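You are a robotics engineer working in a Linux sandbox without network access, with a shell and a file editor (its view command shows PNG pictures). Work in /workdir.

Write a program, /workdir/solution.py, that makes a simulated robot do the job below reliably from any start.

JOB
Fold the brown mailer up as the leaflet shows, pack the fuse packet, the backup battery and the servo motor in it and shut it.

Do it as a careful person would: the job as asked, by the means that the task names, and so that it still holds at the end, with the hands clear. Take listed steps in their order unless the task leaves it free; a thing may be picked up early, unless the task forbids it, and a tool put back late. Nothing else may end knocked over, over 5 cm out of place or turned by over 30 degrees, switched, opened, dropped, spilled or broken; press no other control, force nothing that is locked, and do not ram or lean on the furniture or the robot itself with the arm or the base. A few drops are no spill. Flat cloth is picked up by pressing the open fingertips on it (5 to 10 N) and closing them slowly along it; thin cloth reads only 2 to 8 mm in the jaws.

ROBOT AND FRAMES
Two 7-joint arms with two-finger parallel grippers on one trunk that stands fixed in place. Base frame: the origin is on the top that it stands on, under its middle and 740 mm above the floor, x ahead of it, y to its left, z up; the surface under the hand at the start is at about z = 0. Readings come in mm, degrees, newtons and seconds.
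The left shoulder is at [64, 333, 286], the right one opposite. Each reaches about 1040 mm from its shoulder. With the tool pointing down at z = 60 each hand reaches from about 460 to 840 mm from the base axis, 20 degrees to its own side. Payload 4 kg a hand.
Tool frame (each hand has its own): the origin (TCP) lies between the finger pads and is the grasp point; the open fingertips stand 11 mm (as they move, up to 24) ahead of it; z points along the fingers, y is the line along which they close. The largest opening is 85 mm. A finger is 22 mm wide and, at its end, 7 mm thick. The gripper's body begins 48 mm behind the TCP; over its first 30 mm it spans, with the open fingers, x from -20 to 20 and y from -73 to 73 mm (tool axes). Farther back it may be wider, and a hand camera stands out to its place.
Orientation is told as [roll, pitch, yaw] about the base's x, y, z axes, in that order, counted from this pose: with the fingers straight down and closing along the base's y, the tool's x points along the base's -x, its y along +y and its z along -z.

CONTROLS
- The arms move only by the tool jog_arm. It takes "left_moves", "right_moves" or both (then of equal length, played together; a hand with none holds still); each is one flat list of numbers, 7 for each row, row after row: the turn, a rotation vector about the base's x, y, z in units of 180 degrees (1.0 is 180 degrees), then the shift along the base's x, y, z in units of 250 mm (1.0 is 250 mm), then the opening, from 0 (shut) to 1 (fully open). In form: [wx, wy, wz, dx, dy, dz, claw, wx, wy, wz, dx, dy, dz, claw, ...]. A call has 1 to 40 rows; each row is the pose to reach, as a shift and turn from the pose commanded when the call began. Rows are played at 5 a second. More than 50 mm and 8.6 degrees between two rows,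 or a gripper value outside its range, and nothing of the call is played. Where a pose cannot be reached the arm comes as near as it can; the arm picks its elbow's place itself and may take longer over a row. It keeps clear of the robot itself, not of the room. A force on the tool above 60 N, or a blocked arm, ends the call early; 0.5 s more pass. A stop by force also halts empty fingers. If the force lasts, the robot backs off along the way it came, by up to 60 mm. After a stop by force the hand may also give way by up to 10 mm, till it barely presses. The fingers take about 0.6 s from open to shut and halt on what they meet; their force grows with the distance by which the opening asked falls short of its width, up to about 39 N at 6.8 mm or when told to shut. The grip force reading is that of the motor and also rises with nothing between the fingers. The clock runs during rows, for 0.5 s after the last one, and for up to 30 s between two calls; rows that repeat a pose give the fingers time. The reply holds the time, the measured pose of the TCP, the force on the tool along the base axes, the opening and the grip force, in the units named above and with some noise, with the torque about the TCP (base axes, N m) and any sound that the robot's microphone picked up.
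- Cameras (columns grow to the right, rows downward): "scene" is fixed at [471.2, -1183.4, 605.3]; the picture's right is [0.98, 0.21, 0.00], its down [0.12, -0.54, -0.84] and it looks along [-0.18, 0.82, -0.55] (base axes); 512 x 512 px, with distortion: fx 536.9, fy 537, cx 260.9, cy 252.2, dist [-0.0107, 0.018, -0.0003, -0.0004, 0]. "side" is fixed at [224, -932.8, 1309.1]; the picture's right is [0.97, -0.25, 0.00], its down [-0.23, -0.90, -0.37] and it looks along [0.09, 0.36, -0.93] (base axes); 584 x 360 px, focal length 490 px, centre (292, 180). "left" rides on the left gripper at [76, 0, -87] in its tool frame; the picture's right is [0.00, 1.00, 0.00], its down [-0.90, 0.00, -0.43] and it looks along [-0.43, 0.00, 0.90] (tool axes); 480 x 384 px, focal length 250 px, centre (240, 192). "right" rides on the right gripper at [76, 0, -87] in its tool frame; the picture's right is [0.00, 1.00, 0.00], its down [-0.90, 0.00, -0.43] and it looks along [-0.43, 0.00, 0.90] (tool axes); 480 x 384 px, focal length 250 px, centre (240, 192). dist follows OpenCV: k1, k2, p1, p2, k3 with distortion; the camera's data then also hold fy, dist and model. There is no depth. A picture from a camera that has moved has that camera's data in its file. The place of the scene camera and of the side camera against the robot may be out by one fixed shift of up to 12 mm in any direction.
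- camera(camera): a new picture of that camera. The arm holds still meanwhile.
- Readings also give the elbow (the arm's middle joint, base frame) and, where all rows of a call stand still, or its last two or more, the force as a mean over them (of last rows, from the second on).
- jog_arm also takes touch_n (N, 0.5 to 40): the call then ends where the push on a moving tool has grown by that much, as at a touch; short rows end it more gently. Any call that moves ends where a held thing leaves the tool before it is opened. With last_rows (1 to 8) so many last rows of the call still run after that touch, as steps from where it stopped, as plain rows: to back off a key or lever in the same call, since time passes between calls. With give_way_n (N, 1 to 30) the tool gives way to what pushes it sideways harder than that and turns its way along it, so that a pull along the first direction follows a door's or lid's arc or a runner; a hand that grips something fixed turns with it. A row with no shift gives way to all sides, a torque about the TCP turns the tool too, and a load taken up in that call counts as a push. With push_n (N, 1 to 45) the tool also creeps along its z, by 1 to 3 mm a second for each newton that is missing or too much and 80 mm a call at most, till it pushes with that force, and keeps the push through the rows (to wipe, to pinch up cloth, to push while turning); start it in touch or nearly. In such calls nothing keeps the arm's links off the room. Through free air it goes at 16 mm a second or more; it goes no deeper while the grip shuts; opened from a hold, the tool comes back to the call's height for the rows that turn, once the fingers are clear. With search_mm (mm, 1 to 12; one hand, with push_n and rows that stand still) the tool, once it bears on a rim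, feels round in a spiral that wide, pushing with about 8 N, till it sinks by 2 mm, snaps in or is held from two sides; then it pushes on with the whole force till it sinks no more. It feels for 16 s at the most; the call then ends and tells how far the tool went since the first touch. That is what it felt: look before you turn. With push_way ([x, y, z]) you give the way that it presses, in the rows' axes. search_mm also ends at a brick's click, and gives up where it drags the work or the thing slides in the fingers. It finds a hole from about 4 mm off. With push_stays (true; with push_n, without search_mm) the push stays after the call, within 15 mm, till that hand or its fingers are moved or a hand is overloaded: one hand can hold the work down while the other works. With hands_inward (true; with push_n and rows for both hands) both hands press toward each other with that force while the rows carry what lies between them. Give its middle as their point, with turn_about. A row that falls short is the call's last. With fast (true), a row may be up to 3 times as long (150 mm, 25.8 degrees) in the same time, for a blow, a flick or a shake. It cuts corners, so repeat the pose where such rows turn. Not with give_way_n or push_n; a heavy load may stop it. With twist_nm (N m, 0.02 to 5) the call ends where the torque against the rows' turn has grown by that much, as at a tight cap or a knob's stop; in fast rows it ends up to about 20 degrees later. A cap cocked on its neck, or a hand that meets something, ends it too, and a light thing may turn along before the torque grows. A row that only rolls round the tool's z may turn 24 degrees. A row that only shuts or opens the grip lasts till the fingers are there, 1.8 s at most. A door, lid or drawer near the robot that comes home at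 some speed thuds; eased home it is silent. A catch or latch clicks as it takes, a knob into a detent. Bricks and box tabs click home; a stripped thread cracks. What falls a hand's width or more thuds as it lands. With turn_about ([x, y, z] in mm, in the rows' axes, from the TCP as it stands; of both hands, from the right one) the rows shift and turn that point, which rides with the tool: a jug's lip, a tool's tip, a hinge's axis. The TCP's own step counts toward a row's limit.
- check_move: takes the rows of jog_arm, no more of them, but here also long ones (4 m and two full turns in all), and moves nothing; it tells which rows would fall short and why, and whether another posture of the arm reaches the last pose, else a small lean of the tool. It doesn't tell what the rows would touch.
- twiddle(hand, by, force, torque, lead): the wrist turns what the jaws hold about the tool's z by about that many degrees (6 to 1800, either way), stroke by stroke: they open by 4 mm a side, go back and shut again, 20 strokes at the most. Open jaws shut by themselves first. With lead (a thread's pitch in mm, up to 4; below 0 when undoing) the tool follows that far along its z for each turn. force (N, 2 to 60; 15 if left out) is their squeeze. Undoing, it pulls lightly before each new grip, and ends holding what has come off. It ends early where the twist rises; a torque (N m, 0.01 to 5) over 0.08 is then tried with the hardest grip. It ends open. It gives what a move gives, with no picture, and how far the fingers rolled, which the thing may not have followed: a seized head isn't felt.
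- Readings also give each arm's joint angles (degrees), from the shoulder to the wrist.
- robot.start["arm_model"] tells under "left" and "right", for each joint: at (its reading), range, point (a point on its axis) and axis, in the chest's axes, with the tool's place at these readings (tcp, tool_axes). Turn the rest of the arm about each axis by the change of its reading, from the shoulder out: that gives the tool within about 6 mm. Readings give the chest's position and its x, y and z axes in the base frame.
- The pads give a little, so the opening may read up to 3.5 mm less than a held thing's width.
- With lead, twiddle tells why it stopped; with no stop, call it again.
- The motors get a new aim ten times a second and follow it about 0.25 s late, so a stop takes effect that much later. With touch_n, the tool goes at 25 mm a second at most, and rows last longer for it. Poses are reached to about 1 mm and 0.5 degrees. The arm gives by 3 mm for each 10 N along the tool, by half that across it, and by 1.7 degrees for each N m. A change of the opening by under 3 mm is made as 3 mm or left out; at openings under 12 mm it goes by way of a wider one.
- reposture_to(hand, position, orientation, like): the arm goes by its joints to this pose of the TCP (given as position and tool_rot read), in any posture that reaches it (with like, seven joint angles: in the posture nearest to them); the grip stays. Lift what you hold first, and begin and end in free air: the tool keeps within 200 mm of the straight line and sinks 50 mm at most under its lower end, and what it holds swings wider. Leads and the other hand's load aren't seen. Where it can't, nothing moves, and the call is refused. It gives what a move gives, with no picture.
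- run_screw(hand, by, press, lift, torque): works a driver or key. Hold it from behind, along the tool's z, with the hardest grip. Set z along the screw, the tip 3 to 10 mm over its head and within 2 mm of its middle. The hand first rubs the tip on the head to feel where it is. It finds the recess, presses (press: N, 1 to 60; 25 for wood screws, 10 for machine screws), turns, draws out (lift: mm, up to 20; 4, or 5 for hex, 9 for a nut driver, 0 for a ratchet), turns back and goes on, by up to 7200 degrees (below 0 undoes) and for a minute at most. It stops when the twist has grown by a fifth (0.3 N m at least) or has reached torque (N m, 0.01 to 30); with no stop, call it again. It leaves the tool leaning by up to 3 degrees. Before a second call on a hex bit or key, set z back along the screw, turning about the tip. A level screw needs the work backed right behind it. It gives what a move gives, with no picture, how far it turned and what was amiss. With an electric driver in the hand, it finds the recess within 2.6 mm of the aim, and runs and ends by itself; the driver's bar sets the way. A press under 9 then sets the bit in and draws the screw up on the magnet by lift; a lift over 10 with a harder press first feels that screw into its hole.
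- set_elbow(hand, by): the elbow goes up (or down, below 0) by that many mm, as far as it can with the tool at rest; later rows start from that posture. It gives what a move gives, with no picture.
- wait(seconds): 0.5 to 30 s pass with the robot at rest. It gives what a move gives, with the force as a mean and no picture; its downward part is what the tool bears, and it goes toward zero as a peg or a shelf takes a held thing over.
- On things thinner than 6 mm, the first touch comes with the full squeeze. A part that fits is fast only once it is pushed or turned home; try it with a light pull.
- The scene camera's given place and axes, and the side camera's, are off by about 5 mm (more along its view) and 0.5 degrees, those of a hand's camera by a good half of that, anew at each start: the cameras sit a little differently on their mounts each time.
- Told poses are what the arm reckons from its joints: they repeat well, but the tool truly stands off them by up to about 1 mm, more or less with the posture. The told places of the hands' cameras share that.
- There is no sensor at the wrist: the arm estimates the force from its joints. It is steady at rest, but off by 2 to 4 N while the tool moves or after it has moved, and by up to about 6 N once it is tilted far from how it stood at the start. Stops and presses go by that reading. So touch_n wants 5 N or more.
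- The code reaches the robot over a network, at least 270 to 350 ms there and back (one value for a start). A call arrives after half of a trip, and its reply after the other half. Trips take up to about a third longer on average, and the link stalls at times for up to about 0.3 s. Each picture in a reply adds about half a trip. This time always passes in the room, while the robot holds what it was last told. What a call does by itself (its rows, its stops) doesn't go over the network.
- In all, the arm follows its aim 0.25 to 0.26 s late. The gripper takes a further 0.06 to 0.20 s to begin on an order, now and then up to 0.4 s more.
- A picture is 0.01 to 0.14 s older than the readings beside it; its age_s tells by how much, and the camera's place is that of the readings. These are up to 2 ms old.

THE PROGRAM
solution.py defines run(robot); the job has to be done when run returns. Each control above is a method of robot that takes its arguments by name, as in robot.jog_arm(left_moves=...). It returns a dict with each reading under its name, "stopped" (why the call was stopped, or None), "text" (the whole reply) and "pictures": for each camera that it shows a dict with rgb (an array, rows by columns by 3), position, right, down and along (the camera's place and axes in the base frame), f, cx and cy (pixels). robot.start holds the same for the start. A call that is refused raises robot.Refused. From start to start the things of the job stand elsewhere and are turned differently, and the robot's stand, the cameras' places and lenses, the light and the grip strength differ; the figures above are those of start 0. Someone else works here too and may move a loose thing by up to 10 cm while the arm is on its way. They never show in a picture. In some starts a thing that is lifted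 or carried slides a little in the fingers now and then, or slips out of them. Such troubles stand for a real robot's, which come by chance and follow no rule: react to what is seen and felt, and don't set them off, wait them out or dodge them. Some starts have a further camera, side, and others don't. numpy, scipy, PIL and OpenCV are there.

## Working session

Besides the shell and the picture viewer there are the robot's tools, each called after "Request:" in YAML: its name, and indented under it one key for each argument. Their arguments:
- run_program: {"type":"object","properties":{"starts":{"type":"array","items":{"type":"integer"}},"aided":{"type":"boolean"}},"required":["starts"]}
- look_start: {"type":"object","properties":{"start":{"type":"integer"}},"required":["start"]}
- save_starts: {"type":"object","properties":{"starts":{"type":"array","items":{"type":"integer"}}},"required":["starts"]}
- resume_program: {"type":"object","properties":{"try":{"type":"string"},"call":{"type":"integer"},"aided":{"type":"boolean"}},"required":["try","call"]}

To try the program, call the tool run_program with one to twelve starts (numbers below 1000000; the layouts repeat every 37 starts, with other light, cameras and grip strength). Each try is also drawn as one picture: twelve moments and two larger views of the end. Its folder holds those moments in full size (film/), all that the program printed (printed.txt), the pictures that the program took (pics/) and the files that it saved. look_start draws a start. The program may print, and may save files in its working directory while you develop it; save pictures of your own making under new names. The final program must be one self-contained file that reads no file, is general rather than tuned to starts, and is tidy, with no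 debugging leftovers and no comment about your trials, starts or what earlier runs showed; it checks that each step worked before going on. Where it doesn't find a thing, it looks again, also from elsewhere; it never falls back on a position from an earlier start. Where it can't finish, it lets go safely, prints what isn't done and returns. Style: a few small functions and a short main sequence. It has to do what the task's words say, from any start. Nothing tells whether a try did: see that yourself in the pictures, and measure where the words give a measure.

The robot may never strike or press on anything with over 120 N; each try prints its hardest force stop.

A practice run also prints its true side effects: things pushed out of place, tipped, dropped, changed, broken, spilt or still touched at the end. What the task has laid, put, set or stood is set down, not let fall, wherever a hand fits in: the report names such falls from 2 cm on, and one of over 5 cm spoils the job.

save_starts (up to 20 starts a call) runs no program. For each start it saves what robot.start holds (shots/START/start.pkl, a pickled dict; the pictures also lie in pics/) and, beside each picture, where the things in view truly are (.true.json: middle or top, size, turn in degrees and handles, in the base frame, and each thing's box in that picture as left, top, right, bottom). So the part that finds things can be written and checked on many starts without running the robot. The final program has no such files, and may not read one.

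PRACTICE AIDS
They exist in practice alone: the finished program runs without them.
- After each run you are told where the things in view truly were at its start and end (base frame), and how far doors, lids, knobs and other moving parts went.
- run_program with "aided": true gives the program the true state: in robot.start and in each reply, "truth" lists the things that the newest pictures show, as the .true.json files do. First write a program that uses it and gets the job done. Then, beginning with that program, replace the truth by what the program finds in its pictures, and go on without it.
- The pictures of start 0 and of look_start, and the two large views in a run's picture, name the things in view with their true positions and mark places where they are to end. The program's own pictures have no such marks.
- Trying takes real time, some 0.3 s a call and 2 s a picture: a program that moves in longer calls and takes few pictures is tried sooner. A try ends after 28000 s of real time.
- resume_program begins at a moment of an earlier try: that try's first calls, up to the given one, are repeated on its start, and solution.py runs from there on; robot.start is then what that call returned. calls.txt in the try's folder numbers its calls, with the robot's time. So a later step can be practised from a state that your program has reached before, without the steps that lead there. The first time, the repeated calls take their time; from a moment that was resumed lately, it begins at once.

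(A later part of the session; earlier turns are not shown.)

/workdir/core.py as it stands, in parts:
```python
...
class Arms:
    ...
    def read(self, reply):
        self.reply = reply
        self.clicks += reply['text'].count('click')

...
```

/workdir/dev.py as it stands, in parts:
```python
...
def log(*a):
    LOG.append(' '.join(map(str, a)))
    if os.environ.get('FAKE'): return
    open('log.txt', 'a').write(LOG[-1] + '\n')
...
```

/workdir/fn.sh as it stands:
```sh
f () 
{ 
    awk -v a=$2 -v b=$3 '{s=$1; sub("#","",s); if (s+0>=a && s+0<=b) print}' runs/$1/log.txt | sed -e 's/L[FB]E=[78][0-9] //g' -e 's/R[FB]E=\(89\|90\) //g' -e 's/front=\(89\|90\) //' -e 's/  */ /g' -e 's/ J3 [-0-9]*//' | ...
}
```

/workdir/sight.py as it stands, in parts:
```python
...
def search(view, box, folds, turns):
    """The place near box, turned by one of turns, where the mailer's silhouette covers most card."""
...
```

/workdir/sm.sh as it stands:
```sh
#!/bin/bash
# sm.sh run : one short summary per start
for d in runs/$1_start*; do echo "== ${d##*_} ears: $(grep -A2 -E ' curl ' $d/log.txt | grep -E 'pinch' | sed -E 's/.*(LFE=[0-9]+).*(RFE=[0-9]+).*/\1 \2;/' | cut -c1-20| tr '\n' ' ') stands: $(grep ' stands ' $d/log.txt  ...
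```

Request:
run_program:
  starts: [88,120,74,75,76,77,78,79]

```text
start 88: the program ran to its end; ended at 760 s after 309 calls; force stops 0; side effects: none; picture: runs/091_start88/film.png
truly, at the start (base frame, mm): brown mailer middle [242.0, -384.0, 2.0], turned -37.0 degrees; fuse packet middle [429.0, -658.0, 9.0], turned 7.0 degrees; brown mailer inside top [245.0, -380.0, 3.0], turned -37.0 degrees; backup battery middle [511.0, -369.0, 9.0], turned -111.0 degrees; servo motor middle [330.0, -632.0, 9.0], turned -10.0 degrees; brown mailer tuck flap middle [400.0, -176.0, 2.0], turned to -0.0 degrees (shut 90.0, open 0.0); leaflet middle [585.0, -159.0, 133.0], turned -47.0 degrees; brown mailer left lid wing middle [261.0, -176.0, 2.0], turned to 0.0 degrees (shut 90.0, open 0.0); pink cloth middle [146.0, -24.0, 17.0], its own corners [[87.0, -79.0, 1.0], [165.0, -61.0, 1.0], [229.0, 74.0, 1.0], [116.0, 59.0, 6.0]], 26% lying open; brown mailer lid middle [349.0, -243.0, 2.0], turned to -0.0 degrees (shut 90.0, open 0.0); brown mailer left back ear middle [199.0, -241.0, 2.0], turned to 0.0 degrees (shut 90.0, open 0.0); brown mailer right front ear middle [286.0, -526.0, 2.0], turned to -0.0 degrees (shut 90.0, open 0.0); brown mailer right lid wing middle [437.0, -309.0, 2.0], turned to 0.0 degrees (shut 90.0, open 0.0); brown mailer back wall middle [296.0, -313.0, 2.0], turned to -0.0 degrees (shut 90.0, open 0.0); brown mailer front wall middle [189.0, -454.0, 2.0], turned to 0.0 degrees (shut 90.0, open 0.0)
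truly, at the end (base frame, mm): brown mailer middle [415.0, -297.0, 2.0], turned -50.0 degrees; fuse packet middle [380.0, -258.0, 12.0], turned 41.0 degrees; brown mailer inside top [418.0, -294.0, 3.0], turned -50.0 degrees; backup battery middle [453.0, -336.0, 12.0], turned -138.0 degrees; servo motor middle [424.0, -296.0, 12.0], turned -139.0 degrees; pink cloth middle [146.0, -24.0, 17.0], its own corners [[87.0, -79.0, 1.0], [165.0, -61.0, 1.0], [229.0, 74.0, 1.0], [116.0, 59.0, 6.0]], 26% lying open; brown mailer right wall top middle [477.0, -369.0, 65.0], turned to 86.8 degrees (shut 90.0, open 0.0); brown mailer right front ear middle [452.0, -390.0, 32.0], turned to 89.5 degrees (shut 90.0, open 0.0); brown mailer right lid wing middle [471.0, -362.0, 39.0], turned to 93.4 degrees (shut 90.0, open 0.0); brown mailer right outer wall middle [479.0, -372.0, 33.0], turned to 89.6 degrees (shut 90.0, open 0.0); brown mailer lid middle [416.0, -297.0, 62.0], turned to 91.1 degrees (shut 90.0, open 0.0); brown mailer right inner wall middle [475.0, -366.0, 34.0], turned to 92.5 degrees (shut 90.0, open 0.0); brown mailer front wall middle [371.0, -334.0, 33.0], turned to 89.2 degrees (shut 90.0, open 0.0); brown mailer tuck flap middle [374.0, -332.0, 32.0], turned to 88.4 degrees (shut 90.0, open 0.0); brown mailer left wall top middle [354.0, -224.0, 65.0], turned to 79.4 degrees (shut 90.0, open 0.0); brown mailer right back ear middle [501.0, -349.0, 31.0], turned to 89.5 degrees (shut 90.0, open 0.0)
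truly, parts that move: brown mailer tuck flap turns from 90 (shut) to 0 (open) degrees: -0 at the start, -0 to 127.1 on the way, 88.4 at the end; brown mailer left lid wing turns from 90 (shut) to 0 (open) degrees: 0 at the start, -17 to 170.4 on the way, 97.2 at the end; brown mailer lid turns from 90 (shut) to 0 (open) degrees: -0 at the start, -10.3 to 91.2 on the way, 91.1 at the end; brown mailer left back ear turns from 90 (shut) to 0 (open) degrees: 0 at the start, -42.4 to 144.6 on the way, 89.7 at the end; brown mailer right front ear turns from 90 (shut) to 0 (open) degrees: -0 at the start, -21.2 to 150 on the way, 89.5 at the end; brown mailer right lid wing turns from 90 (shut) to 0 (open) degrees: 0 at the start, -0.8 to 168 on the way, 93.4 at the end; brown mailer back wall turns from 90 (shut) to 0 (open) degrees: -0 at the start, -0 to 151.8 on the way, 91.2 at the end; brown mailer front wall turns from 90 (shut) to 0 (open) degrees: 0 at the start, 0 to 144.1 on the way, 89.2 at the end

start 120: the program ran to its end; ended at 932 s after 377 calls; force stops 0; side effects: none; picture: runs/091_start120/film.png
truly, at the start (base frame, mm): brown mailer middle [307.0, -325.0, 2.0], turned 74.0 degrees; fuse packet middle [594.0, -437.0, 9.0], turned -83.0 degrees; brown mailer inside top [303.0, -324.0, 3.0], turned 74.0 degrees; backup battery middle [504.0, -503.0, 9.0], turned -132.0 degrees; servo motor middle [550.0, -596.0, 9.0], turned -3.0 degrees; leaflet middle [593.0, -135.0, 133.0], turned -45.0 degrees; brown mailer left front ear middle [358.0, -465.0, 2.0], turned to 0.0 degrees (shut 90.0, open 0.0); brown mailer right inner wall middle [361.0, -134.0, 2.0], turned to 0.0 degrees (shut 90.0, open 0.0); brown mailer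 left inner wall middle [253.0, -517.0, 2.0], turned to 0.0 degrees (shut 90.0, open 0.0); brown mailer right front ear middle [424.0, -233.0, 2.0], turned to 0.0 degrees (shut 90.0, open 0.0); brown mailer left wall top middle [262.0, -484.0, 2.0], turned to 0.0 degrees (shut 90.0, open 0.0); brown mailer right wall top middle [352.0, -167.0, 2.0], turned to 0.0 degrees (shut 90.0, open 0.0); brown mailer left outer wall middle [271.0, -450.0, 2.0], turned to -0.0 degrees (shut 90.0, open 0.0); brown mailer right outer wall middle [342.0, -200.0, 2.0], turned to -0.0 degrees (shut 90.0, open 0.0); brown mailer front wall middle [392.0, -350.0, 2.0], turned to 0.0 degrees (shut 90.0, open 0.0); model arm forearm middle [820.0, -670.0, 213.0], turned to -0.0 degrees (shut -15.0, open 95.0)
truly, at the end (base frame, mm): brown mailer middle [421.0, -301.0, 2.0], turned -51.0 degrees; fuse packet middle [387.0, -259.0, 12.0], turned -140.0 degrees; brown mailer inside top [424.0, -298.0, 3.0], turned -51.0 degrees; backup battery middle [454.0, -341.0, 12.0], turned -139.0 degrees; servo motor middle [412.0, -304.0, 12.0], turned 39.0 degrees; pink cloth middle [146.0, -24.0, 17.0], its own corners [[87.0, -79.0, 1.0], [165.0, -61.0, 1.0], [229.0, 74.0, 1.0], [116.0, 59.0, 6.0]], 26% lying open; brown mailer right wall top middle [481.0, -375.0, 65.0], turned to 86.2 degrees (shut 90.0, open 0.0); brown mailer right front ear middle [456.0, -395.0, 32.0], turned to 89.5 degrees (shut 90.0, open 0.0); brown mailer right lid wing middle [475.0, -366.0, 39.0], turned to 95.5 degrees (shut 90.0, open 0.0); brown mailer lid middle [421.0, -300.0, 62.0], turned to 91.4 degrees (shut 90.0, open 0.0); brown mailer right outer wall middle [483.0, -377.0, 33.0], turned to 89.6 degrees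 (shut 90.0, open 0.0); brown mailer right inner wall middle [478.0, -372.0, 34.0], turned to 93.1 degrees (shut 90.0, open 0.0); brown mailer front wall middle [376.0, -337.0, 33.0], turned to 89.3 degrees (shut 90.0, open 0.0); brown mailer tuck flap middle [378.0, -335.0, 32.0], turned to 88.2 degrees (shut 90.0, open 0.0); brown mailer left wall top middle [361.0, -227.0, 65.0], turned to 90.6 degrees (shut 90.0, open 0.0); brown mailer right back ear middle [505.0, -355.0, 31.0], turned to 89.5 degrees (shut 90.0, open 0.0)
truly, parts that move: brown mailer left front ear turns from 90 (shut) to 0 (open) degrees: 0 at the start, -26.1 to 148.2 on the way, 89.6 at the end; brown mailer right inner wall turns from 90 (shut) to 0 (open) degrees: 0 at the start, 0 to 124.6 on the way, 93.1 at the end; brown mailer left inner wall turns from 90 (shut) to 0 (open) degrees: 0 at the start, 0 to 136.5 on the way, 88.7 at the end; brown mailer right front ear turns from 90 (shut) to 0 (open) degrees: 0 at the start, -11.6 to 152.9 on the way, 89.5 at the end; brown mailer left wall top turns from 90 (shut) to 0 (open) degrees: 0 at the start, -1.3 to 92.6 on the way, 90.6 at the end; brown mailer right wall top turns from 90 (shut) to 0 (open) degrees: 0 at the start, -2.5 to 88.5 on the way, 86.2 at the end; brown mailer left outer wall turns from 90 (shut) to 0 (open) degrees: -0 at the start, -0.1 to 90.5 on the way, 90 at the end; brown mailer right outer wall turns from 90 (shut) to 0 (open) degrees: -0 at the start, -0.5 to 90.5 on the way, 89.6 at the end

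start 74: the program ran to its end; ended at 789 s after 313 calls; force stops 0; side effects: none; picture: runs/091_start74/film.png
truly, at the start (base frame, mm): brown mailer middle [321.0, -348.0, 2.0], turned 25.0 degrees; fuse packet middle [529.0, -576.0, 9.0], turned 109.0 degrees; brown mailer inside top [319.0, -344.0, 3.0], turned 25.0 degrees; backup battery middle [571.0, -485.0, 9.0], turned -31.0 degrees; servo motor middle [368.0, -654.0, 9.0], turned 173.0 degrees; leaflet middle [593.0, -135.0, 133.0], turned -45.0 degrees; brown mailer front wall middle [359.0, -428.0, 2.0], turned to 0.0 degrees (shut 90.0, open 0.0); brown mailer left front ear middle [249.0, -478.0, 2.0], turned to -0.0 degrees (shut 90.0, open 0.0); brown mailer right front ear middle [467.0, -376.0, 2.0], turned to -0.0 degrees (shut 90.0, open 0.0); brown mailer left outer wall middle [203.0, -403.0, 2.0], turned to -0.0 degrees (shut 90.0, open 0.0); brown mailer right lid wing middle [346.0, -141.0, 2.0], turned to 0.0 degrees (shut 90.0, open 0.0); brown mailer right outer wall middle [439.0, -293.0, 2.0], turned to -0.0 degrees (shut 90.0, open 0.0); brown mailer right inner wall middle [501.0, -264.0, 2.0], turned to 0.0 degrees (shut 90.0, open 0.0); brown mailer right back ear middle [393.0, -217.0, 2.0], turned to 0.0 degrees (shut 90.0, open 0.0); brown mailer left wall top middle [172.0, -418.0, 2.0], turned to 0.0 degrees (shut 90.0, open 0.0); brown mailer right wall top middle [470.0, -278.0, 2.0], turned to 0.0 degrees (shut 90.0, open 0.0)
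truly, at the end (base frame, mm): brown mailer middle [415.0, -302.0, 2.0], turned -49.0 degrees; fuse packet middle [379.0, -261.0, 12.0], turned 41.0 degrees; backup battery middle [448.0, -341.0, 12.0], turned -139.0 degrees; servo motor middle [406.0, -305.0, 12.0], turned 41.0 degrees; pink cloth middle [146.0, -24.0, 17.0], its own corners [[87.0, -79.0, 1.0], [165.0, -61.0, 1.0], [229.0, 74.0, 1.0], [116.0, 59.0, 6.0]], 26% lying open; brown mailer right wall top middle [478.0, -374.0, 65.0], turned to 87.4 degrees (shut 90.0, open 0.0); brown mailer right lid wing middle [472.0, -367.0, 39.0], turned to 92.9 degrees (shut 90.0, open 0.0); brown mailer lid middle [416.0, -302.0, 62.0], turned to 91.2 degrees (shut 90.0, open 0.0); brown mailer front wall middle [371.0, -340.0, 33.0], turned to 89.2 degrees (shut 90.0, open 0.0); brown mailer right outer wall middle [480.0, -377.0, 33.0], turned to 89.6 degrees (shut 90.0, open 0.0); brown mailer right inner wall middle [475.0, -371.0, 34.0], turned to 91.9 degrees (shut 90.0, open 0.0); brown mailer tuck flap middle [374.0, -338.0, 32.0], turned to 88.4 degrees (shut 90.0, open 0.0); brown mailer left wall top middle [353.0, -230.0, 64.0], turned to 92.7 degrees (shut 90.0, open 0.0); blue cloth middle [-11.0, -152.0, 23.0], its own corners [[-11.0, -145.0, 1.0], [40.0, -192.0, 1.0], [78.0, -187.0, 3.0], [-72.0, -102.0, 16.0]], 18% lying open; brown mailer left outer wall middle [351.0, -228.0, 33.0], turned to 89.6 degrees (shut 90.0, open 0.0); brown mailer left front ear middle [329.0, -251.0, 32.0], turned to 89.5 degrees (shut 90.0, open 0.0)
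truly, parts that move: brown mailer front wall turns from 90 (shut) to 0 (open) degrees: 0 at the start, 0 to 147.1 on the way, 89.2 at the end; brown mailer left front ear turns from 90 (shut) to 0 (open) degrees: -0 at the start, -27.9 to 147 on the way, 89.5 at the end; brown mailer right front ear turns from 90 (shut) to 0 (open) degrees: -0 at the start, -27.9 to 152.2 on the way, 89.5 at the end; brown mailer left outer wall turns from 90 (shut) to 0 (open) degrees: -0 at the start, -0.1 to 90.5 on the way, 89.6 at the end; brown mailer right lid wing turns from 90 (shut) to 0 (open) degrees: 0 at the start, -0.8 to 169.2 on the way, 92.9 at the end; brown mailer right outer wall turns from 90 (shut) to 0 (open) degrees: -0 at the start, -0 to 90.5 on the way, 89.6 at the end; brown mailer right inner wall turns from 90 (shut) to 0 (open) degrees: 0 at the start, 0 to 125.9 on the way, 91.9 at the end; brown mailer right back ear turns from 90 (shut) to 0 (open) degrees: 0 at the start, -34.4 to 147 on the way, 89.5 at the end

start 75: the program ran to its end; ended at 803 s after 336 calls; force stops 1, the hardest at 60 N; side effects: none; picture: runs/091_start75/film.png
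truly, at the start (base frame, mm): brown mailer middle [245.0, -408.0, 2.0], turned -59.0 degrees; fuse packet middle [528.0, -557.0, 9.0], turned -49.0 degrees; brown mailer inside top [248.0, -405.0, 3.0], turned -59.0 degrees; backup battery middle [580.0, -491.0, 9.0], turned -89.0 degrees; servo motor middle [468.0, -623.0, 9.0], turned -56.0 degrees; leaflet middle [511.0, -84.0, 133.0], turned -46.0 degrees; brown mailer right inner wall middle [347.0, -578.0, 2.0], turned to 0.0 degrees (shut 90.0, open 0.0); brown mailer right wall top middle [330.0, -549.0, 2.0], turned to 0.0 degrees (shut 90.0, open 0.0); brown mailer right outer wall middle [312.0, -519.0, 2.0], turned to -0.0 degrees (shut 90.0, open 0.0); brown mailer right back ear middle [382.0, -465.0, 2.0], turned to 0.0 degrees (shut 90.0, open 0.0); brown mailer right front ear middle [232.0, -556.0, 2.0], turned to -0.0 degrees (shut 90.0, open 0.0); brown mailer left lid wing middle [339.0, -222.0, 2.0], turned to 0.0 degrees (shut 90.0, open 0.0); brown mailer right lid wing middle [453.0, -411.0, 2.0], turned to 0.0 degrees (shut 90.0, open 0.0); pink cloth middle [146.0, -24.0, 17.0], its own corners [[87.0, -79.0, 1.0], [165.0, -61.0, 1.0], [229.0, 74.0, 1.0], [116.0, 59.0, 6.0]], 26% lying open; brown mailer left back ear middle [258.0, -259.0, 2.0], turned to 0.0 degrees (shut 90.0, open 0.0); brown mailer tuck flap middle [467.0, -273.0, 2.0], turned to -0.0 degrees (shut 90.0, open 0.0)
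truly, at the end (base frame, mm): brown mailer middle [421.0, -298.0, 2.0], turned -49.0 degrees; fuse packet middle [384.0, -259.0, 12.0], turned -138.0 degrees; brown mailer inside top [424.0, -296.0, 3.0], turned -49.0 degrees; backup battery middle [455.0, -337.0, 12.0], turned -140.0 degrees; servo motor middle [427.0, -295.0, 12.0], turned -139.0 degrees; pink cloth middle [146.0, -24.0, 17.0], its own corners [[87.0, -79.0, 1.0], [165.0, -61.0, 1.0], [229.0, 74.0, 1.0], [116.0, 59.0, 6.0]], 26% lying open; brown mailer right wall top middle [483.0, -371.0, 65.0], turned to 83.5 degrees (shut 90.0, open 0.0); brown mailer right front ear middle [458.0, -392.0, 32.0], turned to 89.5 degrees (shut 90.0, open 0.0); brown mailer right lid wing middle [477.0, -363.0, 39.0], turned to 94.4 degrees (shut 90.0, open 0.0); brown mailer lid middle [421.0, -298.0, 62.0], turned to 91.1 degrees (shut 90.0, open 0.0); brown mailer front wall middle [377.0, -336.0, 33.0], turned to 89.2 degrees (shut 90.0, open 0.0); brown mailer right inner wall middle [480.0, -368.0, 34.0], turned to 95.8 degrees (shut 90.0, open 0.0); brown mailer right outer wall middle [485.0, -373.0, 33.0], turned to 89.6 degrees (shut 90.0, open 0.0); brown mailer tuck flap middle [379.0, -334.0, 32.0], turned to 88.4 degrees (shut 90.0, open 0.0); brown mailer left wall top middle [359.0, -226.0, 64.0], turned to 92.5 degrees (shut 90.0, open 0.0); blue cloth middle [-11.0, -152.0, 23.0], its own corners [[-11.0, -145.0, 1.0], [40.0, -192.0, 1.0], [78.0, -187.0, 3.0], [-72.0, -102.0, 16.0]], 18% lying open
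truly, parts that move: brown mailer right inner wall turns from 90 (shut) to 0 (open) degrees: 0 at the start, 0 to 127.1 on the way, 95.8 at the end; brown mailer right wall top turns from 90 (shut) to 0 (open) degrees: 0 at the start, -1.7 to 85.2 on the way, 83.5 at the end; brown mailer right outer wall turns from 90 (shut) to 0 (open) degrees: -0 at the start, -0.1 to 90.4 on the way, 89.6 at the end; brown mailer right back ear turns from 90 (shut) to 0 (open) degrees: 0 at the start, -42 to 148.9 on the way, 89.5 at the end; brown mailer right front ear turns from 90 (shut) to 0 (open) degrees: -0 at the start, -17.6 to 150.6 on the way, 89.5 at the end; brown mailer left lid wing turns from 90 (shut) to 0 (open) degrees: 0 at the start, -16.1 to 168.1 on the way, 94 at the end; brown mailer right lid wing turns from 90 (shut) to 0 (open) degrees: 0 at the start, -0.4 to 170 on the way, 94.4 at the end; brown mailer left back ear turns from 90 (shut) to 0 (open) degrees: 0 at the start, -42 to 145.9 on the way, 89.9 at the end

start 76: the program ran to its end; ended at 761 s after 317 calls; force stops 0; side effects: none; picture: runs/091_start76/film.png
truly, at the start (base frame, mm): brown mailer middle [230.0, -425.0, 2.0], turned -40.0 degrees; fuse packet middle [588.0, -406.0, 9.0], turned 167.0 degrees; brown mailer inside top [232.0, -421.0, 3.0], turned -40.0 degrees; backup battery middle [497.0, -514.0, 9.0], turned 150.0 degrees; servo motor middle [400.0, -654.0, 9.0], turned 14.0 degrees; brown mailer right inner wall middle [382.0, -553.0, 2.0], turned to 0.0 degrees (shut 90.0, open 0.0); brown mailer right wall top middle [356.0, -531.0, 2.0], turned to 0.0 degrees (shut 90.0, open 0.0); leaflet middle [557.0, -130.0, 133.0], turned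 -43.0 degrees; brown mailer right outer wall middle [329.0, -508.0, 2.0], turned to -0.0 degrees (shut 90.0, open 0.0); brown mailer right front ear middle [265.0, -569.0, 2.0], turned to -0.0 degrees (shut 90.0, open 0.0); brown mailer right back ear middle [378.0, -435.0, 2.0], turned to 0.0 degrees (shut 90.0, open 0.0); brown mailer tuck flap middle [398.0, -226.0, 2.0], turned to -0.0 degrees (shut 90.0, open 0.0); brown mailer left lid wing middle [260.0, -218.0, 2.0], turned to 0.0 degrees (shut 90.0, open 0.0); brown mailer right lid wing middle [428.0, -361.0, 2.0], turned to 0.0 degrees (shut 90.0, open 0.0); pink cloth middle [146.0, -24.0, 17.0], its own corners [[87.0, -79.0, 1.0], [165.0, -61.0, 1.0], [229.0, 74.0, 1.0], [116.0, 59.0, 6.0]], 26% lying open; brown mailer lid middle [344.0, -290.0, 2.0], turned to -0.0 degrees (shut 90.0, open 0.0)
truly, at the end (base frame, mm): brown mailer middle [419.0, -295.0, 2.0], turned -50.0 degrees; fuse packet middle [385.0, -254.0, 12.0], turned 40.0 degrees; servo motor middle [409.0, -300.0, 12.0], turned 40.0 degrees; pink cloth middle [146.0, -24.0, 17.0], its own corners [[87.0, -79.0, 1.0], [165.0, -61.0, 1.0], [229.0, 74.0, 1.0], [116.0, 59.0, 6.0]], 26% lying open; brown mailer right wall top middle [480.0, -368.0, 65.0], turned to 88.4 degrees (shut 90.0, open 0.0); brown mailer right front ear middle [455.0, -389.0, 32.0], turned to 89.5 degrees (shut 90.0, open 0.0); brown mailer right lid wing middle [475.0, -360.0, 39.0], turned to 93.3 degrees (shut 90.0, open 0.0); brown mailer right outer wall middle [482.0, -371.0, 33.0], turned to 89.6 degrees (shut 90.0, open 0.0); brown mailer lid middle [419.0, -295.0, 62.0], turned to 91.1 degrees (shut 90.0, open 0.0); brown mailer right inner wall middle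 [478.0, -365.0, 34.0], turned to 91.0 degrees (shut 90.0, open 0.0); brown mailer front wall middle [375.0, -332.0, 33.0], turned to 89.2 degrees (shut 90.0, open 0.0); brown mailer tuck flap middle [377.0, -330.0, 32.0], turned to 88.5 degrees (shut 90.0, open 0.0); brown mailer left wall top middle [358.0, -222.0, 65.0], turned to 86.2 degrees (shut 90.0, open 0.0); blue cloth middle [-11.0, -152.0, 23.0], its own corners [[-11.0, -145.0, 1.0], [40.0, -192.0, 1.0], [78.0, -187.0, 3.0], [-72.0, -102.0, 16.0]], 18% lying open; brown mailer right back ear middle [504.0, -348.0, 31.0], turned to 89.5 degrees (shut 90.0, open 0.0); brown mailer left outer wall middle [356.0, -219.0, 33.0], turned to 89.6 degrees (shut 90.0, open 0.0)
truly, parts that move: brown mailer right inner wall turns from 90 (shut) to 0 (open) degrees: 0 at the start, 0 to 126.9 on the way, 91 at the end; brown mailer right wall top turns from 90 (shut) to 0 (open) degrees: 0 at the start, -1.2 to 90 on the way, 88.4 at the end; brown mailer right outer wall turns from 90 (shut) to 0 (open) degrees: -0 at the start, -0 to 90.4 on the way, 89.6 at the end; brown mailer right front ear turns from 90 (shut) to 0 (open) degrees: -0 at the start, -22.4 to 150.1 on the way, 89.5 at the end; brown mailer right back ear turns from 90 (shut) to 0 (open) degrees: 0 at the start, -38.8 to 144.4 on the way, 89.5 at the end; brown mailer tuck flap turns from 90 (shut) to 0 (open) degrees: -0 at the start, -0.1 to 126.7 on the way, 88.5 at the end; brown mailer left lid wing turns from 90 (shut) to 0 (open) degrees: 0 at the start, -17.1 to 170.2 on the way, 97 at the end; brown mailer right lid wing turns from 90 (shut) to 0 (open) degrees: 0 at the start, -0.8 to 169.9 on the way, 93.3 at the end

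start 77: the program ran to its end; ended at 758 s after 321 calls; force stops 0; side effects: none; picture: runs/091_start77/film.png
truly, at the start (base frame, mm): brown mailer middle [330.0, -442.0, 2.0], turned -62.0 degrees; fuse packet middle [628.0, -485.0, 9.0], turned 43.0 degrees; brown mailer inside top [333.0, -440.0, 3.0], turned -62.0 degrees; backup battery middle [339.0, -667.0, 9.0], turned -51.0 degrees; servo motor middle [410.0, -711.0, 9.0], turned 141.0 degrees; pink cloth middle [146.0, -24.0, 17.0], its own corners [[87.0, -79.0, 1.0], [165.0, -61.0, 1.0], [229.0, 74.0, 1.0], [116.0, 59.0, 6.0]], 26% lying open; leaflet middle [621.0, -161.0, 133.0], turned -44.0 degrees; brown mailer right front ear middle [309.0, -589.0, 2.0], turned to -0.0 degrees (shut 90.0, open 0.0); brown mailer left lid wing middle [435.0, -262.0, 2.0], turned to 0.0 degrees (shut 90.0, open 0.0); brown mailer right inner wall middle [423.0, -618.0, 2.0], turned to 0.0 degrees (shut 90.0, open 0.0); brown mailer right wall top middle [407.0, -588.0, 2.0], turned to 0.0 degrees (shut 90.0, open 0.0); brown mailer left back ear middle [351.0, -295.0, 2.0], turned to 0.0 degrees (shut 90.0, open 0.0); brown mailer left inner wall middle [237.0, -266.0, 2.0], turned to 0.0 degrees (shut 90.0, open 0.0); brown mailer right outer wall middle [391.0, -557.0, 2.0], turned to -0.0 degrees (shut 90.0, open 0.0); brown mailer front wall middle [251.0, -483.0, 2.0], turned to 0.0 degrees (shut 90.0, open 0.0); brown mailer left wall top middle [253.0, -296.0, 2.0], turned to 0.0 degrees (shut 90.0, open 0.0)
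truly, at the end (base frame, mm): brown mailer middle [419.0, -299.0, 2.0], turned -50.0 degrees; fuse packet middle [383.0, -259.0, 12.0], turned 40.0 degrees; brown mailer inside top [422.0, -296.0, 3.0], turned -50.0 degrees; backup battery middle [453.0, -338.0, 12.0], turned -140.0 degrees; servo motor middle [410.0, -304.0, 12.0], turned 41.0 degrees; pink cloth middle [146.0, -24.0, 17.0], its own corners [[87.0, -79.0, 1.0], [165.0, -61.0, 1.0], [229.0, 74.0, 1.0], [116.0, 59.0, 6.0]], 26% lying open; brown mailer right wall top middle [480.0, -371.0, 65.0], turned to 87.9 degrees (shut 90.0, open 0.0); brown mailer right front ear middle [456.0, -392.0, 32.0], turned to 89.5 degrees (shut 90.0, open 0.0); brown mailer right lid wing middle [475.0, -364.0, 39.0], turned to 93.2 degrees (shut 90.0, open 0.0); brown mailer lid middle [419.0, -299.0, 62.0], turned to 91.1 degrees (shut 90.0, open 0.0); brown mailer front wall middle [375.0, -336.0, 33.0], turned to 89.2 degrees (shut 90.0, open 0.0); brown mailer right outer wall middle [482.0, -374.0, 33.0], turned to 89.6 degrees (shut 90.0, open 0.0); brown mailer right inner wall middle [478.0, -368.0, 34.0], turned to 91.5 degrees (shut 90.0, open 0.0); brown mailer tuck flap middle [377.0, -334.0, 32.0], turned to 88.5 degrees (shut 90.0, open 0.0); brown mailer left wall top middle [357.0, -226.0, 65.0], turned to 85.4 degrees (shut 90.0, open 0.0); brown mailer right back ear middle [504.0, -351.0, 31.0], turned to 89.5 degrees (shut 90.0, open 0.0)
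truly, parts that move: brown mailer right front ear turns from 90 (shut) to 0 (open) degrees: -0 at the start, -11.4 to 148.8 on the way, 89.5 at the end; brown mailer left lid wing turns from 90 (shut) to 0 (open) degrees: 0 at the start, -17.7 to 168.5 on the way, 95.4 at the end; brown mailer right inner wall turns from 90 (shut) to 0 (open) degrees: 0 at the start, 0 to 126.8 on the way, 91.5 at the end; brown mailer right wall top turns from 90 (shut) to 0 (open) degrees: 0 at the start, 0 to 89.8 on the way, 87.9 at the end; brown mailer left back ear turns from 90 (shut) to 0 (open) degrees: 0 at the start, -37.8 to 142.3 on the way, 90 at the end; brown mailer left inner wall turns from 90 (shut) to 0 (open) degrees: 0 at the start, -0.1 to 138.8 on the way, 93.9 at the end; brown mailer right outer wall turns from 90 (shut) to 0 (open) degrees: -0 at the start, -0 to 90.4 on the way, 89.6 at the end; brown mailer front wall turns from 90 (shut) to 0 (open) degrees: 0 at the start, 0 to 140.4 on the way, 89.2 at the end

start 78: the program ran to its end; ended at 816 s after 327 calls; force stops 0; side effects: none; picture: runs/091_start78/film.png
truly, at the start (base frame, mm): brown mailer middle [225.0, -430.0, 2.0], turned -64.0 degrees; fuse packet middle [471.0, -621.0, 9.0], turned 86.0 degrees; brown mailer inside top [228.0, -428.0, 3.0], turned -64.0 degrees; backup battery middle [507.0, -554.0, 9.0], turned 124.0 degrees; servo motor middle [565.0, -471.0, 9.0], turned -99.0 degrees; leaflet middle [569.0, -128.0, 133.0], turned -45.0 degrees; brown mailer right lid wing middle [432.0, -450.0, 2.0], turned to 0.0 degrees (shut 90.0, open 0.0); brown mailer right back ear middle [357.0, -499.0, 2.0], turned to 0.0 degrees (shut 90.0,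 open 0.0); brown mailer lid middle [383.0, -351.0, 2.0], turned to -0.0 degrees (shut 90.0, open 0.0); brown mailer back wall middle [305.0, -390.0, 2.0], turned to -0.0 degrees (shut 90.0, open 0.0); brown mailer tuck flap middle [458.0, -314.0, 2.0], turned to -0.0 degrees (shut 90.0, open 0.0); brown mailer right outer wall middle [283.0, -546.0, 2.0], turned to -0.0 degrees (shut 90.0, open 0.0); pink cloth middle [146.0, -24.0, 17.0], its own corners [[87.0, -79.0, 1.0], [165.0, -61.0, 1.0], [229.0, 74.0, 1.0], [116.0, 59.0, 6.0]], 26% lying open; brown mailer right wall top middle [298.0, -577.0, 2.0], turned to 0.0 degrees (shut 90.0, open 0.0); brown mailer right inner wall middle [313.0, -608.0, 2.0], turned to 0.0 degrees (shut 90.0, open 0.0); brown mailer left lid wing middle [335.0, -252.0, 2.0], turned to 0.0 degrees (shut 90.0, open 0.0)
truly, at the end (base frame, mm): brown mailer middle [415.0, -304.0, 2.0], turned -50.0 degrees; fuse packet middle [379.0, -262.0, 12.0], turned 40.0 degrees; backup battery middle [449.0, -341.0, 12.0], turned 41.0 degrees; servo motor middle [422.0, -300.0, 12.0], turned -140.0 degrees; pink cloth middle [146.0, -24.0, 17.0], its own corners [[87.0, -79.0, 1.0], [165.0, -61.0, 1.0], [229.0, 74.0, 1.0], [116.0, 59.0, 6.0]], 26% lying open; brown mailer right wall top middle [477.0, -376.0, 65.0], turned to 83.8 degrees (shut 90.0, open 0.0); brown mailer right front ear middle [452.0, -397.0, 32.0], turned to 89.5 degrees (shut 90.0, open 0.0); brown mailer right lid wing middle [470.0, -368.0, 39.0], turned to 95.8 degrees (shut 90.0, open 0.0); brown mailer lid middle [415.0, -304.0, 62.0], turned to 91.1 degrees (shut 90.0, open 0.0); brown mailer right inner wall middle [474.0, -373.0, 34.0], turned to 95.5 degrees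 (shut 90.0, open 0.0); brown mailer right outer wall middle [479.0, -379.0, 33.0], turned to 89.6 degrees (shut 90.0, open 0.0); brown mailer front wall middle [371.0, -341.0, 33.0], turned to 89.2 degrees (shut 90.0, open 0.0); brown mailer tuck flap middle [373.0, -339.0, 32.0], turned to 88.4 degrees (shut 90.0, open 0.0); brown mailer left wall top middle [353.0, -231.0, 64.0], turned to 91.7 degrees (shut 90.0, open 0.0); brown mailer right back ear middle [500.0, -356.0, 31.0], turned to 89.5 degrees (shut 90.0, open 0.0); blue cloth middle [-11.0, -152.0, 23.0], its own corners [[-11.0, -145.0, 1.0], [40.0, -192.0, 1.0], [78.0, -187.0, 3.0], [-72.0, -102.0, 16.0]], 18% lying open
truly, parts that move: brown mailer right lid wing turns from 90 (shut) to 0 (open) degrees: 0 at the start, -0.8 to 171.2 on the way, 95.8 at the end; brown mailer right back ear turns from 90 (shut) to 0 (open) degrees: 0 at the start, -33.7 to 147.2 on the way, 89.5 at the end; brown mailer lid turns from 90 (shut) to 0 (open) degrees: -0 at the start, -11 to 91.2 on the way, 91.1 at the end; brown mailer back wall turns from 90 (shut) to 0 (open) degrees: -0 at the start, -0 to 149.6 on the way, 91.2 at the end; brown mailer tuck flap turns from 90 (shut) to 0 (open) degrees: -0 at the start, -0 to 115.7 on the way, 88.4 at the end; brown mailer right outer wall turns from 90 (shut) to 0 (open) degrees: -0 at the start, -0 to 90.5 on the way, 89.6 at the end; brown mailer right wall top turns from 90 (shut) to 0 (open) degrees: 0 at the start, -1.8 to 85.3 on the way, 83.8 at the end; brown mailer right inner wall turns from 90 (shut) to 0 (open) degrees: 0 at the start, 0 to 124.7 on the way, 95.5 at the end

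start 79: the program ran to its end; ended at 715 s after 295 calls; force stops 0; side effects: none; picture: runs/091_start79/film.png
truly, at the start (base frame, mm): brown mailer middle [290.0, -469.0, 2.0], turned -39.0 degrees; fuse packet middle [549.0, -520.0, 9.0], turned 60.0 degrees; brown mailer inside top [292.0, -466.0, 3.0], turned -39.0 degrees; backup battery middle [409.0, -695.0, 9.0], turned 66.0 degrees; servo motor middle [500.0, -623.0, 9.0], turned 22.0 degrees; leaflet middle [569.0, -144.0, 133.0], turned -42.0 degrees; pink cloth middle [146.0, -24.0, 17.0], its own corners [[87.0, -79.0, 1.0], [165.0, -61.0, 1.0], [229.0, 74.0, 1.0], [116.0, 59.0, 6.0]], 26% lying open; brown mailer right outer wall middle [391.0, -550.0, 2.0], turned to -0.0 degrees (shut 90.0, open 0.0); brown mailer right wall top middle [418.0, -572.0, 2.0], turned to 0.0 degrees (shut 90.0, open 0.0); brown mailer left lid wing middle [314.0, -262.0, 2.0], turned to 0.0 degrees (shut 90.0, open 0.0); brown mailer right back ear middle [438.0, -476.0, 2.0], turned to 0.0 degrees (shut 90.0, open 0.0); brown mailer right inner wall middle [445.0, -593.0, 2.0], turned to 0.0 degrees (shut 90.0, open 0.0); brown mailer tuck flap middle [452.0, -266.0, 2.0], turned to -0.0 degrees (shut 90.0, open 0.0); brown mailer right front ear middle [329.0, -613.0, 2.0], turned to -0.0 degrees (shut 90.0, open 0.0); brown mailer back wall middle [345.0, -399.0, 2.0], turned to -0.0 degrees (shut 90.0, open 0.0); brown mailer right lid wing middle [486.0, -400.0, 2.0], turned to 0.0 degrees (shut 90.0, open 0.0)
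truly, at the end (base frame, mm): brown mailer middle [407.0, -302.0, 2.0], turned -47.0 degrees; fuse packet middle [370.0, -263.0, 12.0], turned 43.0 degrees; brown mailer inside top [410.0, -299.0, 3.0], turned -47.0 degrees; backup battery middle [442.0, -342.0, 12.0], turned 42.0 degrees; servo motor middle [398.0, -307.0, 12.0], turned 42.0 degrees; pink cloth middle [146.0, -24.0, 17.0], its own corners [[87.0, -79.0, 1.0], [165.0, -61.0, 1.0], [229.0, 74.0, 1.0], [116.0, 59.0, 6.0]], 26% lying open; brown mailer right wall top middle [471.0, -372.0, 65.0], turned to 87.8 degrees (shut 90.0, open 0.0); brown mailer right front ear middle [448.0, -394.0, 32.0], turned to 89.5 degrees (shut 90.0, open 0.0); brown mailer right lid wing middle [466.0, -365.0, 39.0], turned to 92.3 degrees (shut 90.0, open 0.0); brown mailer lid middle [407.0, -302.0, 62.0], turned to 91.1 degrees (shut 90.0, open 0.0); brown mailer right outer wall middle [474.0, -374.0, 33.0], turned to 89.6 degrees (shut 90.0, open 0.0); brown mailer right inner wall middle [469.0, -369.0, 34.0], turned to 91.5 degrees (shut 90.0, open 0.0); brown mailer front wall middle [364.0, -341.0, 33.0], turned to 89.2 degrees (shut 90.0, open 0.0); brown mailer tuck flap middle [367.0, -339.0, 32.0], turned to 88.5 degrees (shut 90.0, open 0.0); brown mailer left wall top middle [342.0, -232.0, 65.0], turned to 88.6 degrees (shut 90.0, open 0.0); brown mailer right back ear middle [494.0, -351.0, 31.0], turned to 89.5 degrees (shut 90.0, open 0.0)
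truly, parts that move: brown mailer right outer wall turns from 90 (shut) to 0 (open) degrees: -0 at the start, -0 to 90.4 on the way, 89.6 at the end; brown mailer right wall top turns from 90 (shut) to 0 (open) degrees: 0 at the start, -0.5 to 90.3 on the way, 87.8 at the end; brown mailer left lid wing turns from 90 (shut) to 0 (open) degrees: 0 at the start, -15.6 to 167.9 on the way, 95.6 at the end; brown mailer right back ear turns from 90 (shut) to 0 (open) degrees: 0 at the start, -40 to 141 on the way, 89.5 at the end; brown mailer right inner wall turns from 90 (shut) to 0 (open) degrees: 0 at the start, 0 to 125.5 on the way, 91.5 at the end; brown mailer tuck flap turns from 90 (shut) to 0 (open) degrees: -0 at the start, -0 to 126.5 on the way, 88.5 at the end; brown mailer right front ear turns from 90 (shut) to 0 (open) degrees: -0 at the start, -13.9 to 151.5 on the way, 89.5 at the end; brown mailer back wall turns from 90 (shut) to 0 (open) degrees: -0 at the start, -0 to 151.2 on the way, 91.2 at the end
```

```bash
cd /workdir; ./sm.sh 091; cat runs/091_start*/printed.txt | head; grep -h "backup battery" runs/091_start76/log.txt | cut -c1-150
```

```text
#9 t20 locate at[ 498.3 -513.   150. ] name=backup battery score=0.8
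#20 t48 sight at[ 499.3 -513.   150. ] name=backup battery score=0.76
#23 t54 gripped name=backup battery gap=32.8
#25 t61 set name=backup battery gap=32.8 z=6.23
#38 t84 locate at[ 558.3 -570.7   42. ] name=backup battery score=0.63
#222 t528 packed name=backup battery score=0
#224 t531 sight at[ 560.3 -572.7   45. ] name=backup battery score=0.78
#227 t537 gripped name=backup battery gap=32.8
#229 t544 set name=backup battery gap=32.8 z=12.42
#233 t550 packed at[ 448.2 -332.9   39. ] name=backup battery score=0.77./sm.sh: line 3: syntax error near unexpected token `(' while looking for matching `)'
./sm.sh: line 3: `for d in runs/$1_start*; do echo "== ${d##*_} ears: $(grep -A2 -E ' curl ' $d/log.txt | grep -E 'pinch' | sed -E 's/.*(LFE=[0-9]+).*(RFE=[0-9]+).*/\1 \2;/' | cut -c1-20| tr '\n' ' ') stands: $(grep ' stands ' $d/log.txt | sed -E 's/.*margin=([-0-9]+).*/\1/' | tr '\n' ' ') wing: $(grep ' wing err' $d/log.txt | sed -E 's/.*F(\[[^]]*\]) gap ([0-9.]+).*/\1 \2/' | tr '\n' ' ') conf: $(grep ' confirm ' $d/log.txt | sed -E 's/.*XX $(grep ' lid lid' $d/log.txt | sed -E 's/.* lid lid=([-0-9]+).*/\1/'| tr '\n' ' ') minshare $(grep -o 'share=[0-9.]*' $d/log.txt | cut -c7- | sort -n | head -3 | tr '\n' ' ')"; grep -E 'TROUBLE|AGAIN' $d/log.txt | sed -e 's/|.*//' | cut -c1-150; done'
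```

View /workdir/runs/091_start88/film.png

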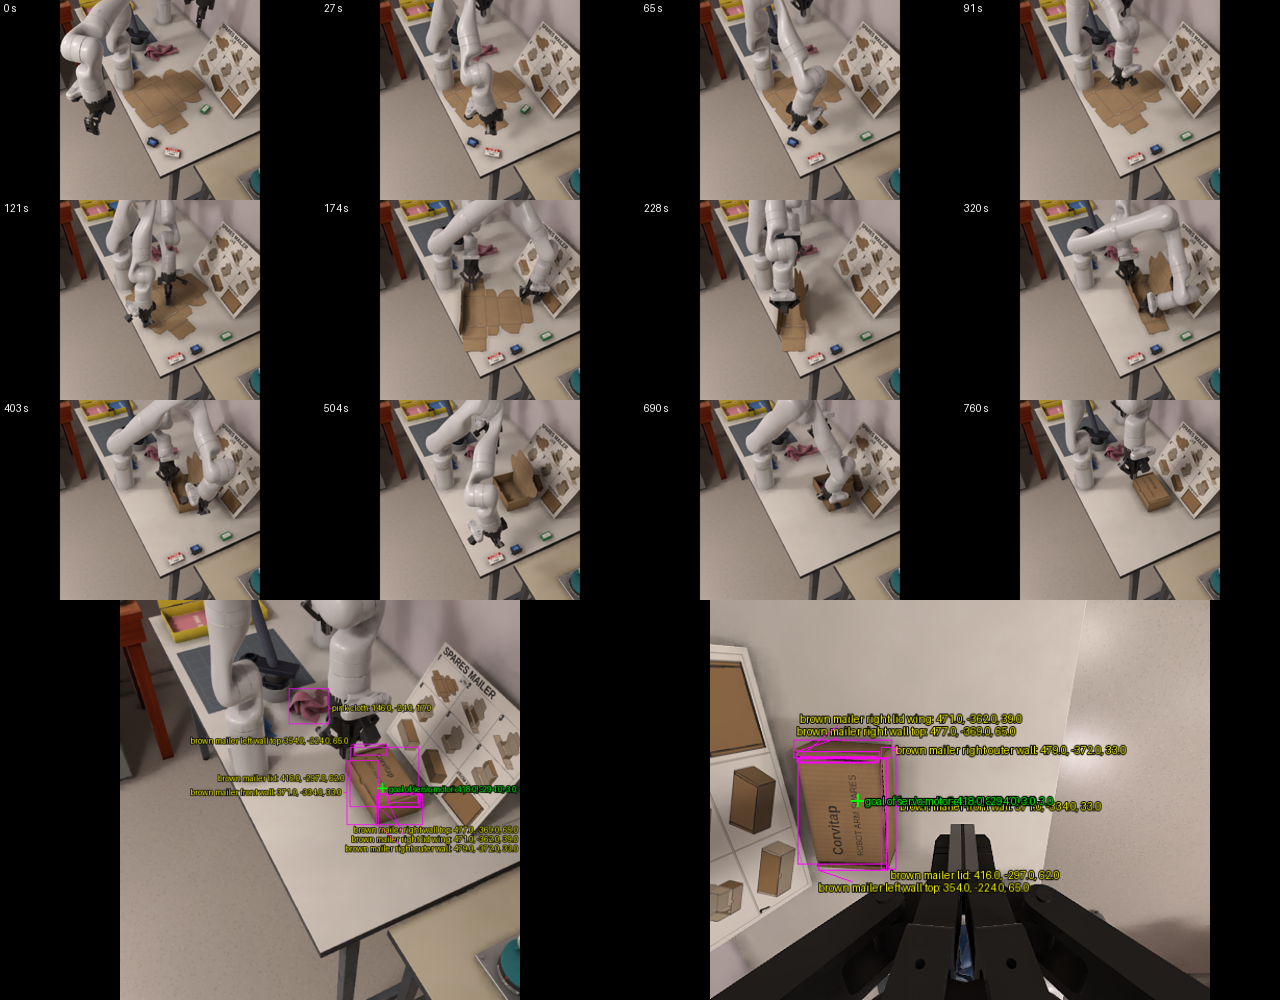

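```bash
cd /workdir && cat > sm.py <<'EOF'
import sys, glob, re
for d in sorted(glob.glob(f'runs/{sys.argv[1]}_start*')):
    L = open(d + '/log.txt').read().split('\n')
    g = lambda tag, pat: [m[1] for l in L if f' {tag} ' in l and (m := re.search(pat, l))]
    conf = [int(min(map(float, x.split()))) for x in g('confirm', r'margin=\[([^]]*)\]')]
    print('==', d.split('_')[1], 'stands', g('stands', r'margin=([-\d]+)'), 'wing', g('wing', r'gap ([\d.]+)'), 'conf', conf, 'lid', g('lid', r'lid=([-\d]+)'),
          'share', sorted(g('inspect', r'share=([\d.]+)'))[:3], 'clicks', g('latched', r'clicks=(\d+)'))
    for l in L:
        if 'TROUBLE' in l or 'AGAIN' in l: print('   ', l.split('|')[0][:150])
EOF
echo 'python3 sm.py $1' > sm.sh; ./sm.sh 091
```

```text
== start120 stands ['4209', '4062'] wing ['7.6', '9.6'] conf [1360, 400, 1807] lid ['84', '84', '90'] share ['0.62', '0.63', '0.63'] clicks ['2', '4']
    #56 t116 AGAIN what=freeing the mailer 
    #74 t150 AGAIN what=freeing the mailer 
    #343 t844 AGAIN what=shutting the lid 
    #354 t879 AGAIN what=shutting the lid 
== start74 stands ['4031', '3956'] wing ['10.0', '9.7'] conf [1218, 542, 1896] lid ['90'] share ['0.69', '0.74', '0.75'] clicks ['2', '4']
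== start75 stands ['4033', '3909'] wing ['9.2', '10.0'] conf [1054, 273, 1938] lid ['90'] share ['0.68', '0.75', '0.75'] clicks ['0', '4']
    #55 t117 TROUBLE what=raising the front wall why=a hand was held up (stopped in row 7 (left hand): the force on the tool passed its limit at 60 N (the
    #70 t144 AGAIN what=raising the front wall 
== start76 stands ['4194', '4023'] wing ['8.8', '9.1'] conf [1243, 411, 1312] lid ['90'] share ['0.76', '0.77', '0.78'] clicks ['2', '4']
== start77 stands ['3929', '3855'] wing ['9.9', '9.9'] conf [864, 413, 1975] lid ['90'] share ['0.72', '0.72', '0.73'] clicks ['2', '4']
== start78 stands ['3986', '3981'] wing ['8.3', '8.8'] conf [1150, 454, 1979] lid ['90'] share ['0.74', '0.74', '0.75'] clicks ['0', '4']
    #62 t147 AGAIN what=raising the front wall 
== start79 stands ['4012', '4013'] wing ['9.4', '10.1'] conf [1225, 1201, 1915] lid ['90'] share ['0.71', '0.71', '0.73'] clicks ['2', '4']
== start88 stands ['4027', '3843'] wing ['9.9', '9.1'] conf [841, 378, 1739] lid ['90'] share ['0.7', '0.72', '0.75'] clicks ['0', '4']
```

```bash
cd /workdir && . ./fn.sh; f 091_start120 30 95 170; echo; f 091_start120 325 380 170; echo; f 091_start75 44 58 260
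```

```text
#32 t65 gripped name=backup battery gap=33.2
#34 t70 set name=backup battery gap=33.2 z=4.86
#38 t76 locate at[ 643.6 -485.3 225. ] name=fuse packet score=0.78
#38 t76 locate at[ 482.1 -644.5 45. ] name=backup battery score=0.63
#38 t76 locate at[ 558.3 -596.1 357. ] name=servo motor score=0.83
#40 t79 snag spot=[ 21.1 -197.3] | 
#42 t86 inspect at[ 306.7 -324.2 74.1] share=0.63 | 
#48 t104 dragged at[ 363.2 -380.8 74.1] way=[ 56.6 -56.6] | 
#52 t112 inspect at[ 338.1 -364.6 72. ] share=0.7 | 
#54 t114 inspect at[ 337.6 -364.9 72. ] share=0.64 | 
#56 t116 AGAIN what=freeing the mailer | 
#58 t118 snag spot=[ 60.1 -215.3] | 
#60 t120 inspect at[ 338.1 -364.8 72.1] share=0.63 | 
#66 t138 dragged at[ 394.6 -421.4 72.1] way=[ 56.6 -56.6] | 
#70 t146 inspect at[ 335.2 -374.1 70.3] share=0.71 | 
#72 t148 inspect at[ 334.5 -374.1 70.3] share=0.67 | 
#74 t150 AGAIN what=freeing the mailer | 
#76 t152 snag spot=[ 62.1 -218.3] | 
#78 t154 inspect at[ 334.7 -373.9 70.3] share=0.64 | 
#84 t172 dragged at[ 391.3 -430.5 70.3] way=[ 56.6 -56.6] | 
#88 t180 inspect at[ 340.9 -390.2 69.7] share=0.63 | 
#90 t182 inspect at[ 340.6 -390.3 69.7] share=0.67 | 
#94 t186 inspect at[ 340.7 -390.3 69.7] share=0.62 | 

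#327 t793 confirm at[ 419. -297.5 -50.7] margin=[2287.3 2332.7 2311.1 2210.8 2055.8 1807. ] | 
#331 t802 inspect at[ 420.4 -295. -50.1] share=0.71 | 
#336 t821 hooked at[ 420.4 -295. -50.1] | | r [ 25 55 154] F[-2 -1 5] gap 35.6
#337 t824 t67 at[ 420.4 -295. -50.1] | | r [25 2 91] F[-1 -1 5] gap 52.0
#339 t832 pressed at[ 420.4 -295. -50.1] | | r [ 25 -34 62] F[-3 1 10] gap 50.8
#343 t844 inspect at[ 420.1 -298.6 -50.6] share=0.76 lid=82.75 | 
#343 t844 lid lid=84 | 
#343 t844 AGAIN what=shutting the lid | 
#345 t846 inspect at[ 419.8 -298.8 -50.7] share=0.71 | 
#350 t867 pressed at[ 419.8 -298.8 -50.7] | | r [ 26 -33 62] F[-3 1 10] gap 51.2
#354 t879 inspect at[ 420.2 -298.5 -50.6] share=0.73 lid=81.95 | 
#354 t879 lid lid=84 | 
#354 t879 AGAIN what=shutting the lid | 
#356 t881 inspect at[ 420.3 -298.8 -50.8] share=0.72 | 
#361 t902 pressed at[ 420.3 -298.8 -50.8] | | r [ 25 -32 62] F[-3 -1 11] gap 51.2
#365 t914 inspect at[ 420.3 -299. -50.7] share=0.72 lid=82.21 | 
#365 t914 lid lid=90 | 

#45 t94 dragged at[ 276.7 -457.8 300.9] way=[ 31.5 -52.6] | 
#48 t97 inspect at[ 271.5 -461.7 305.5] share=0.89 | 
 #55 jog_arm ['stopped in row 7 (left hand): the force on the tool passed its limit at 60 N (the readings are from after the stop); the commanded pose is now the measured one']
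#55 t117 TROUBLE what=raising the front wall why=a hand was held up (stopped in row 7 (left hand): the force on the tool passed its limit at 60 N (the readings are from after the stop); the commanded pose is now the measured one) | 
```

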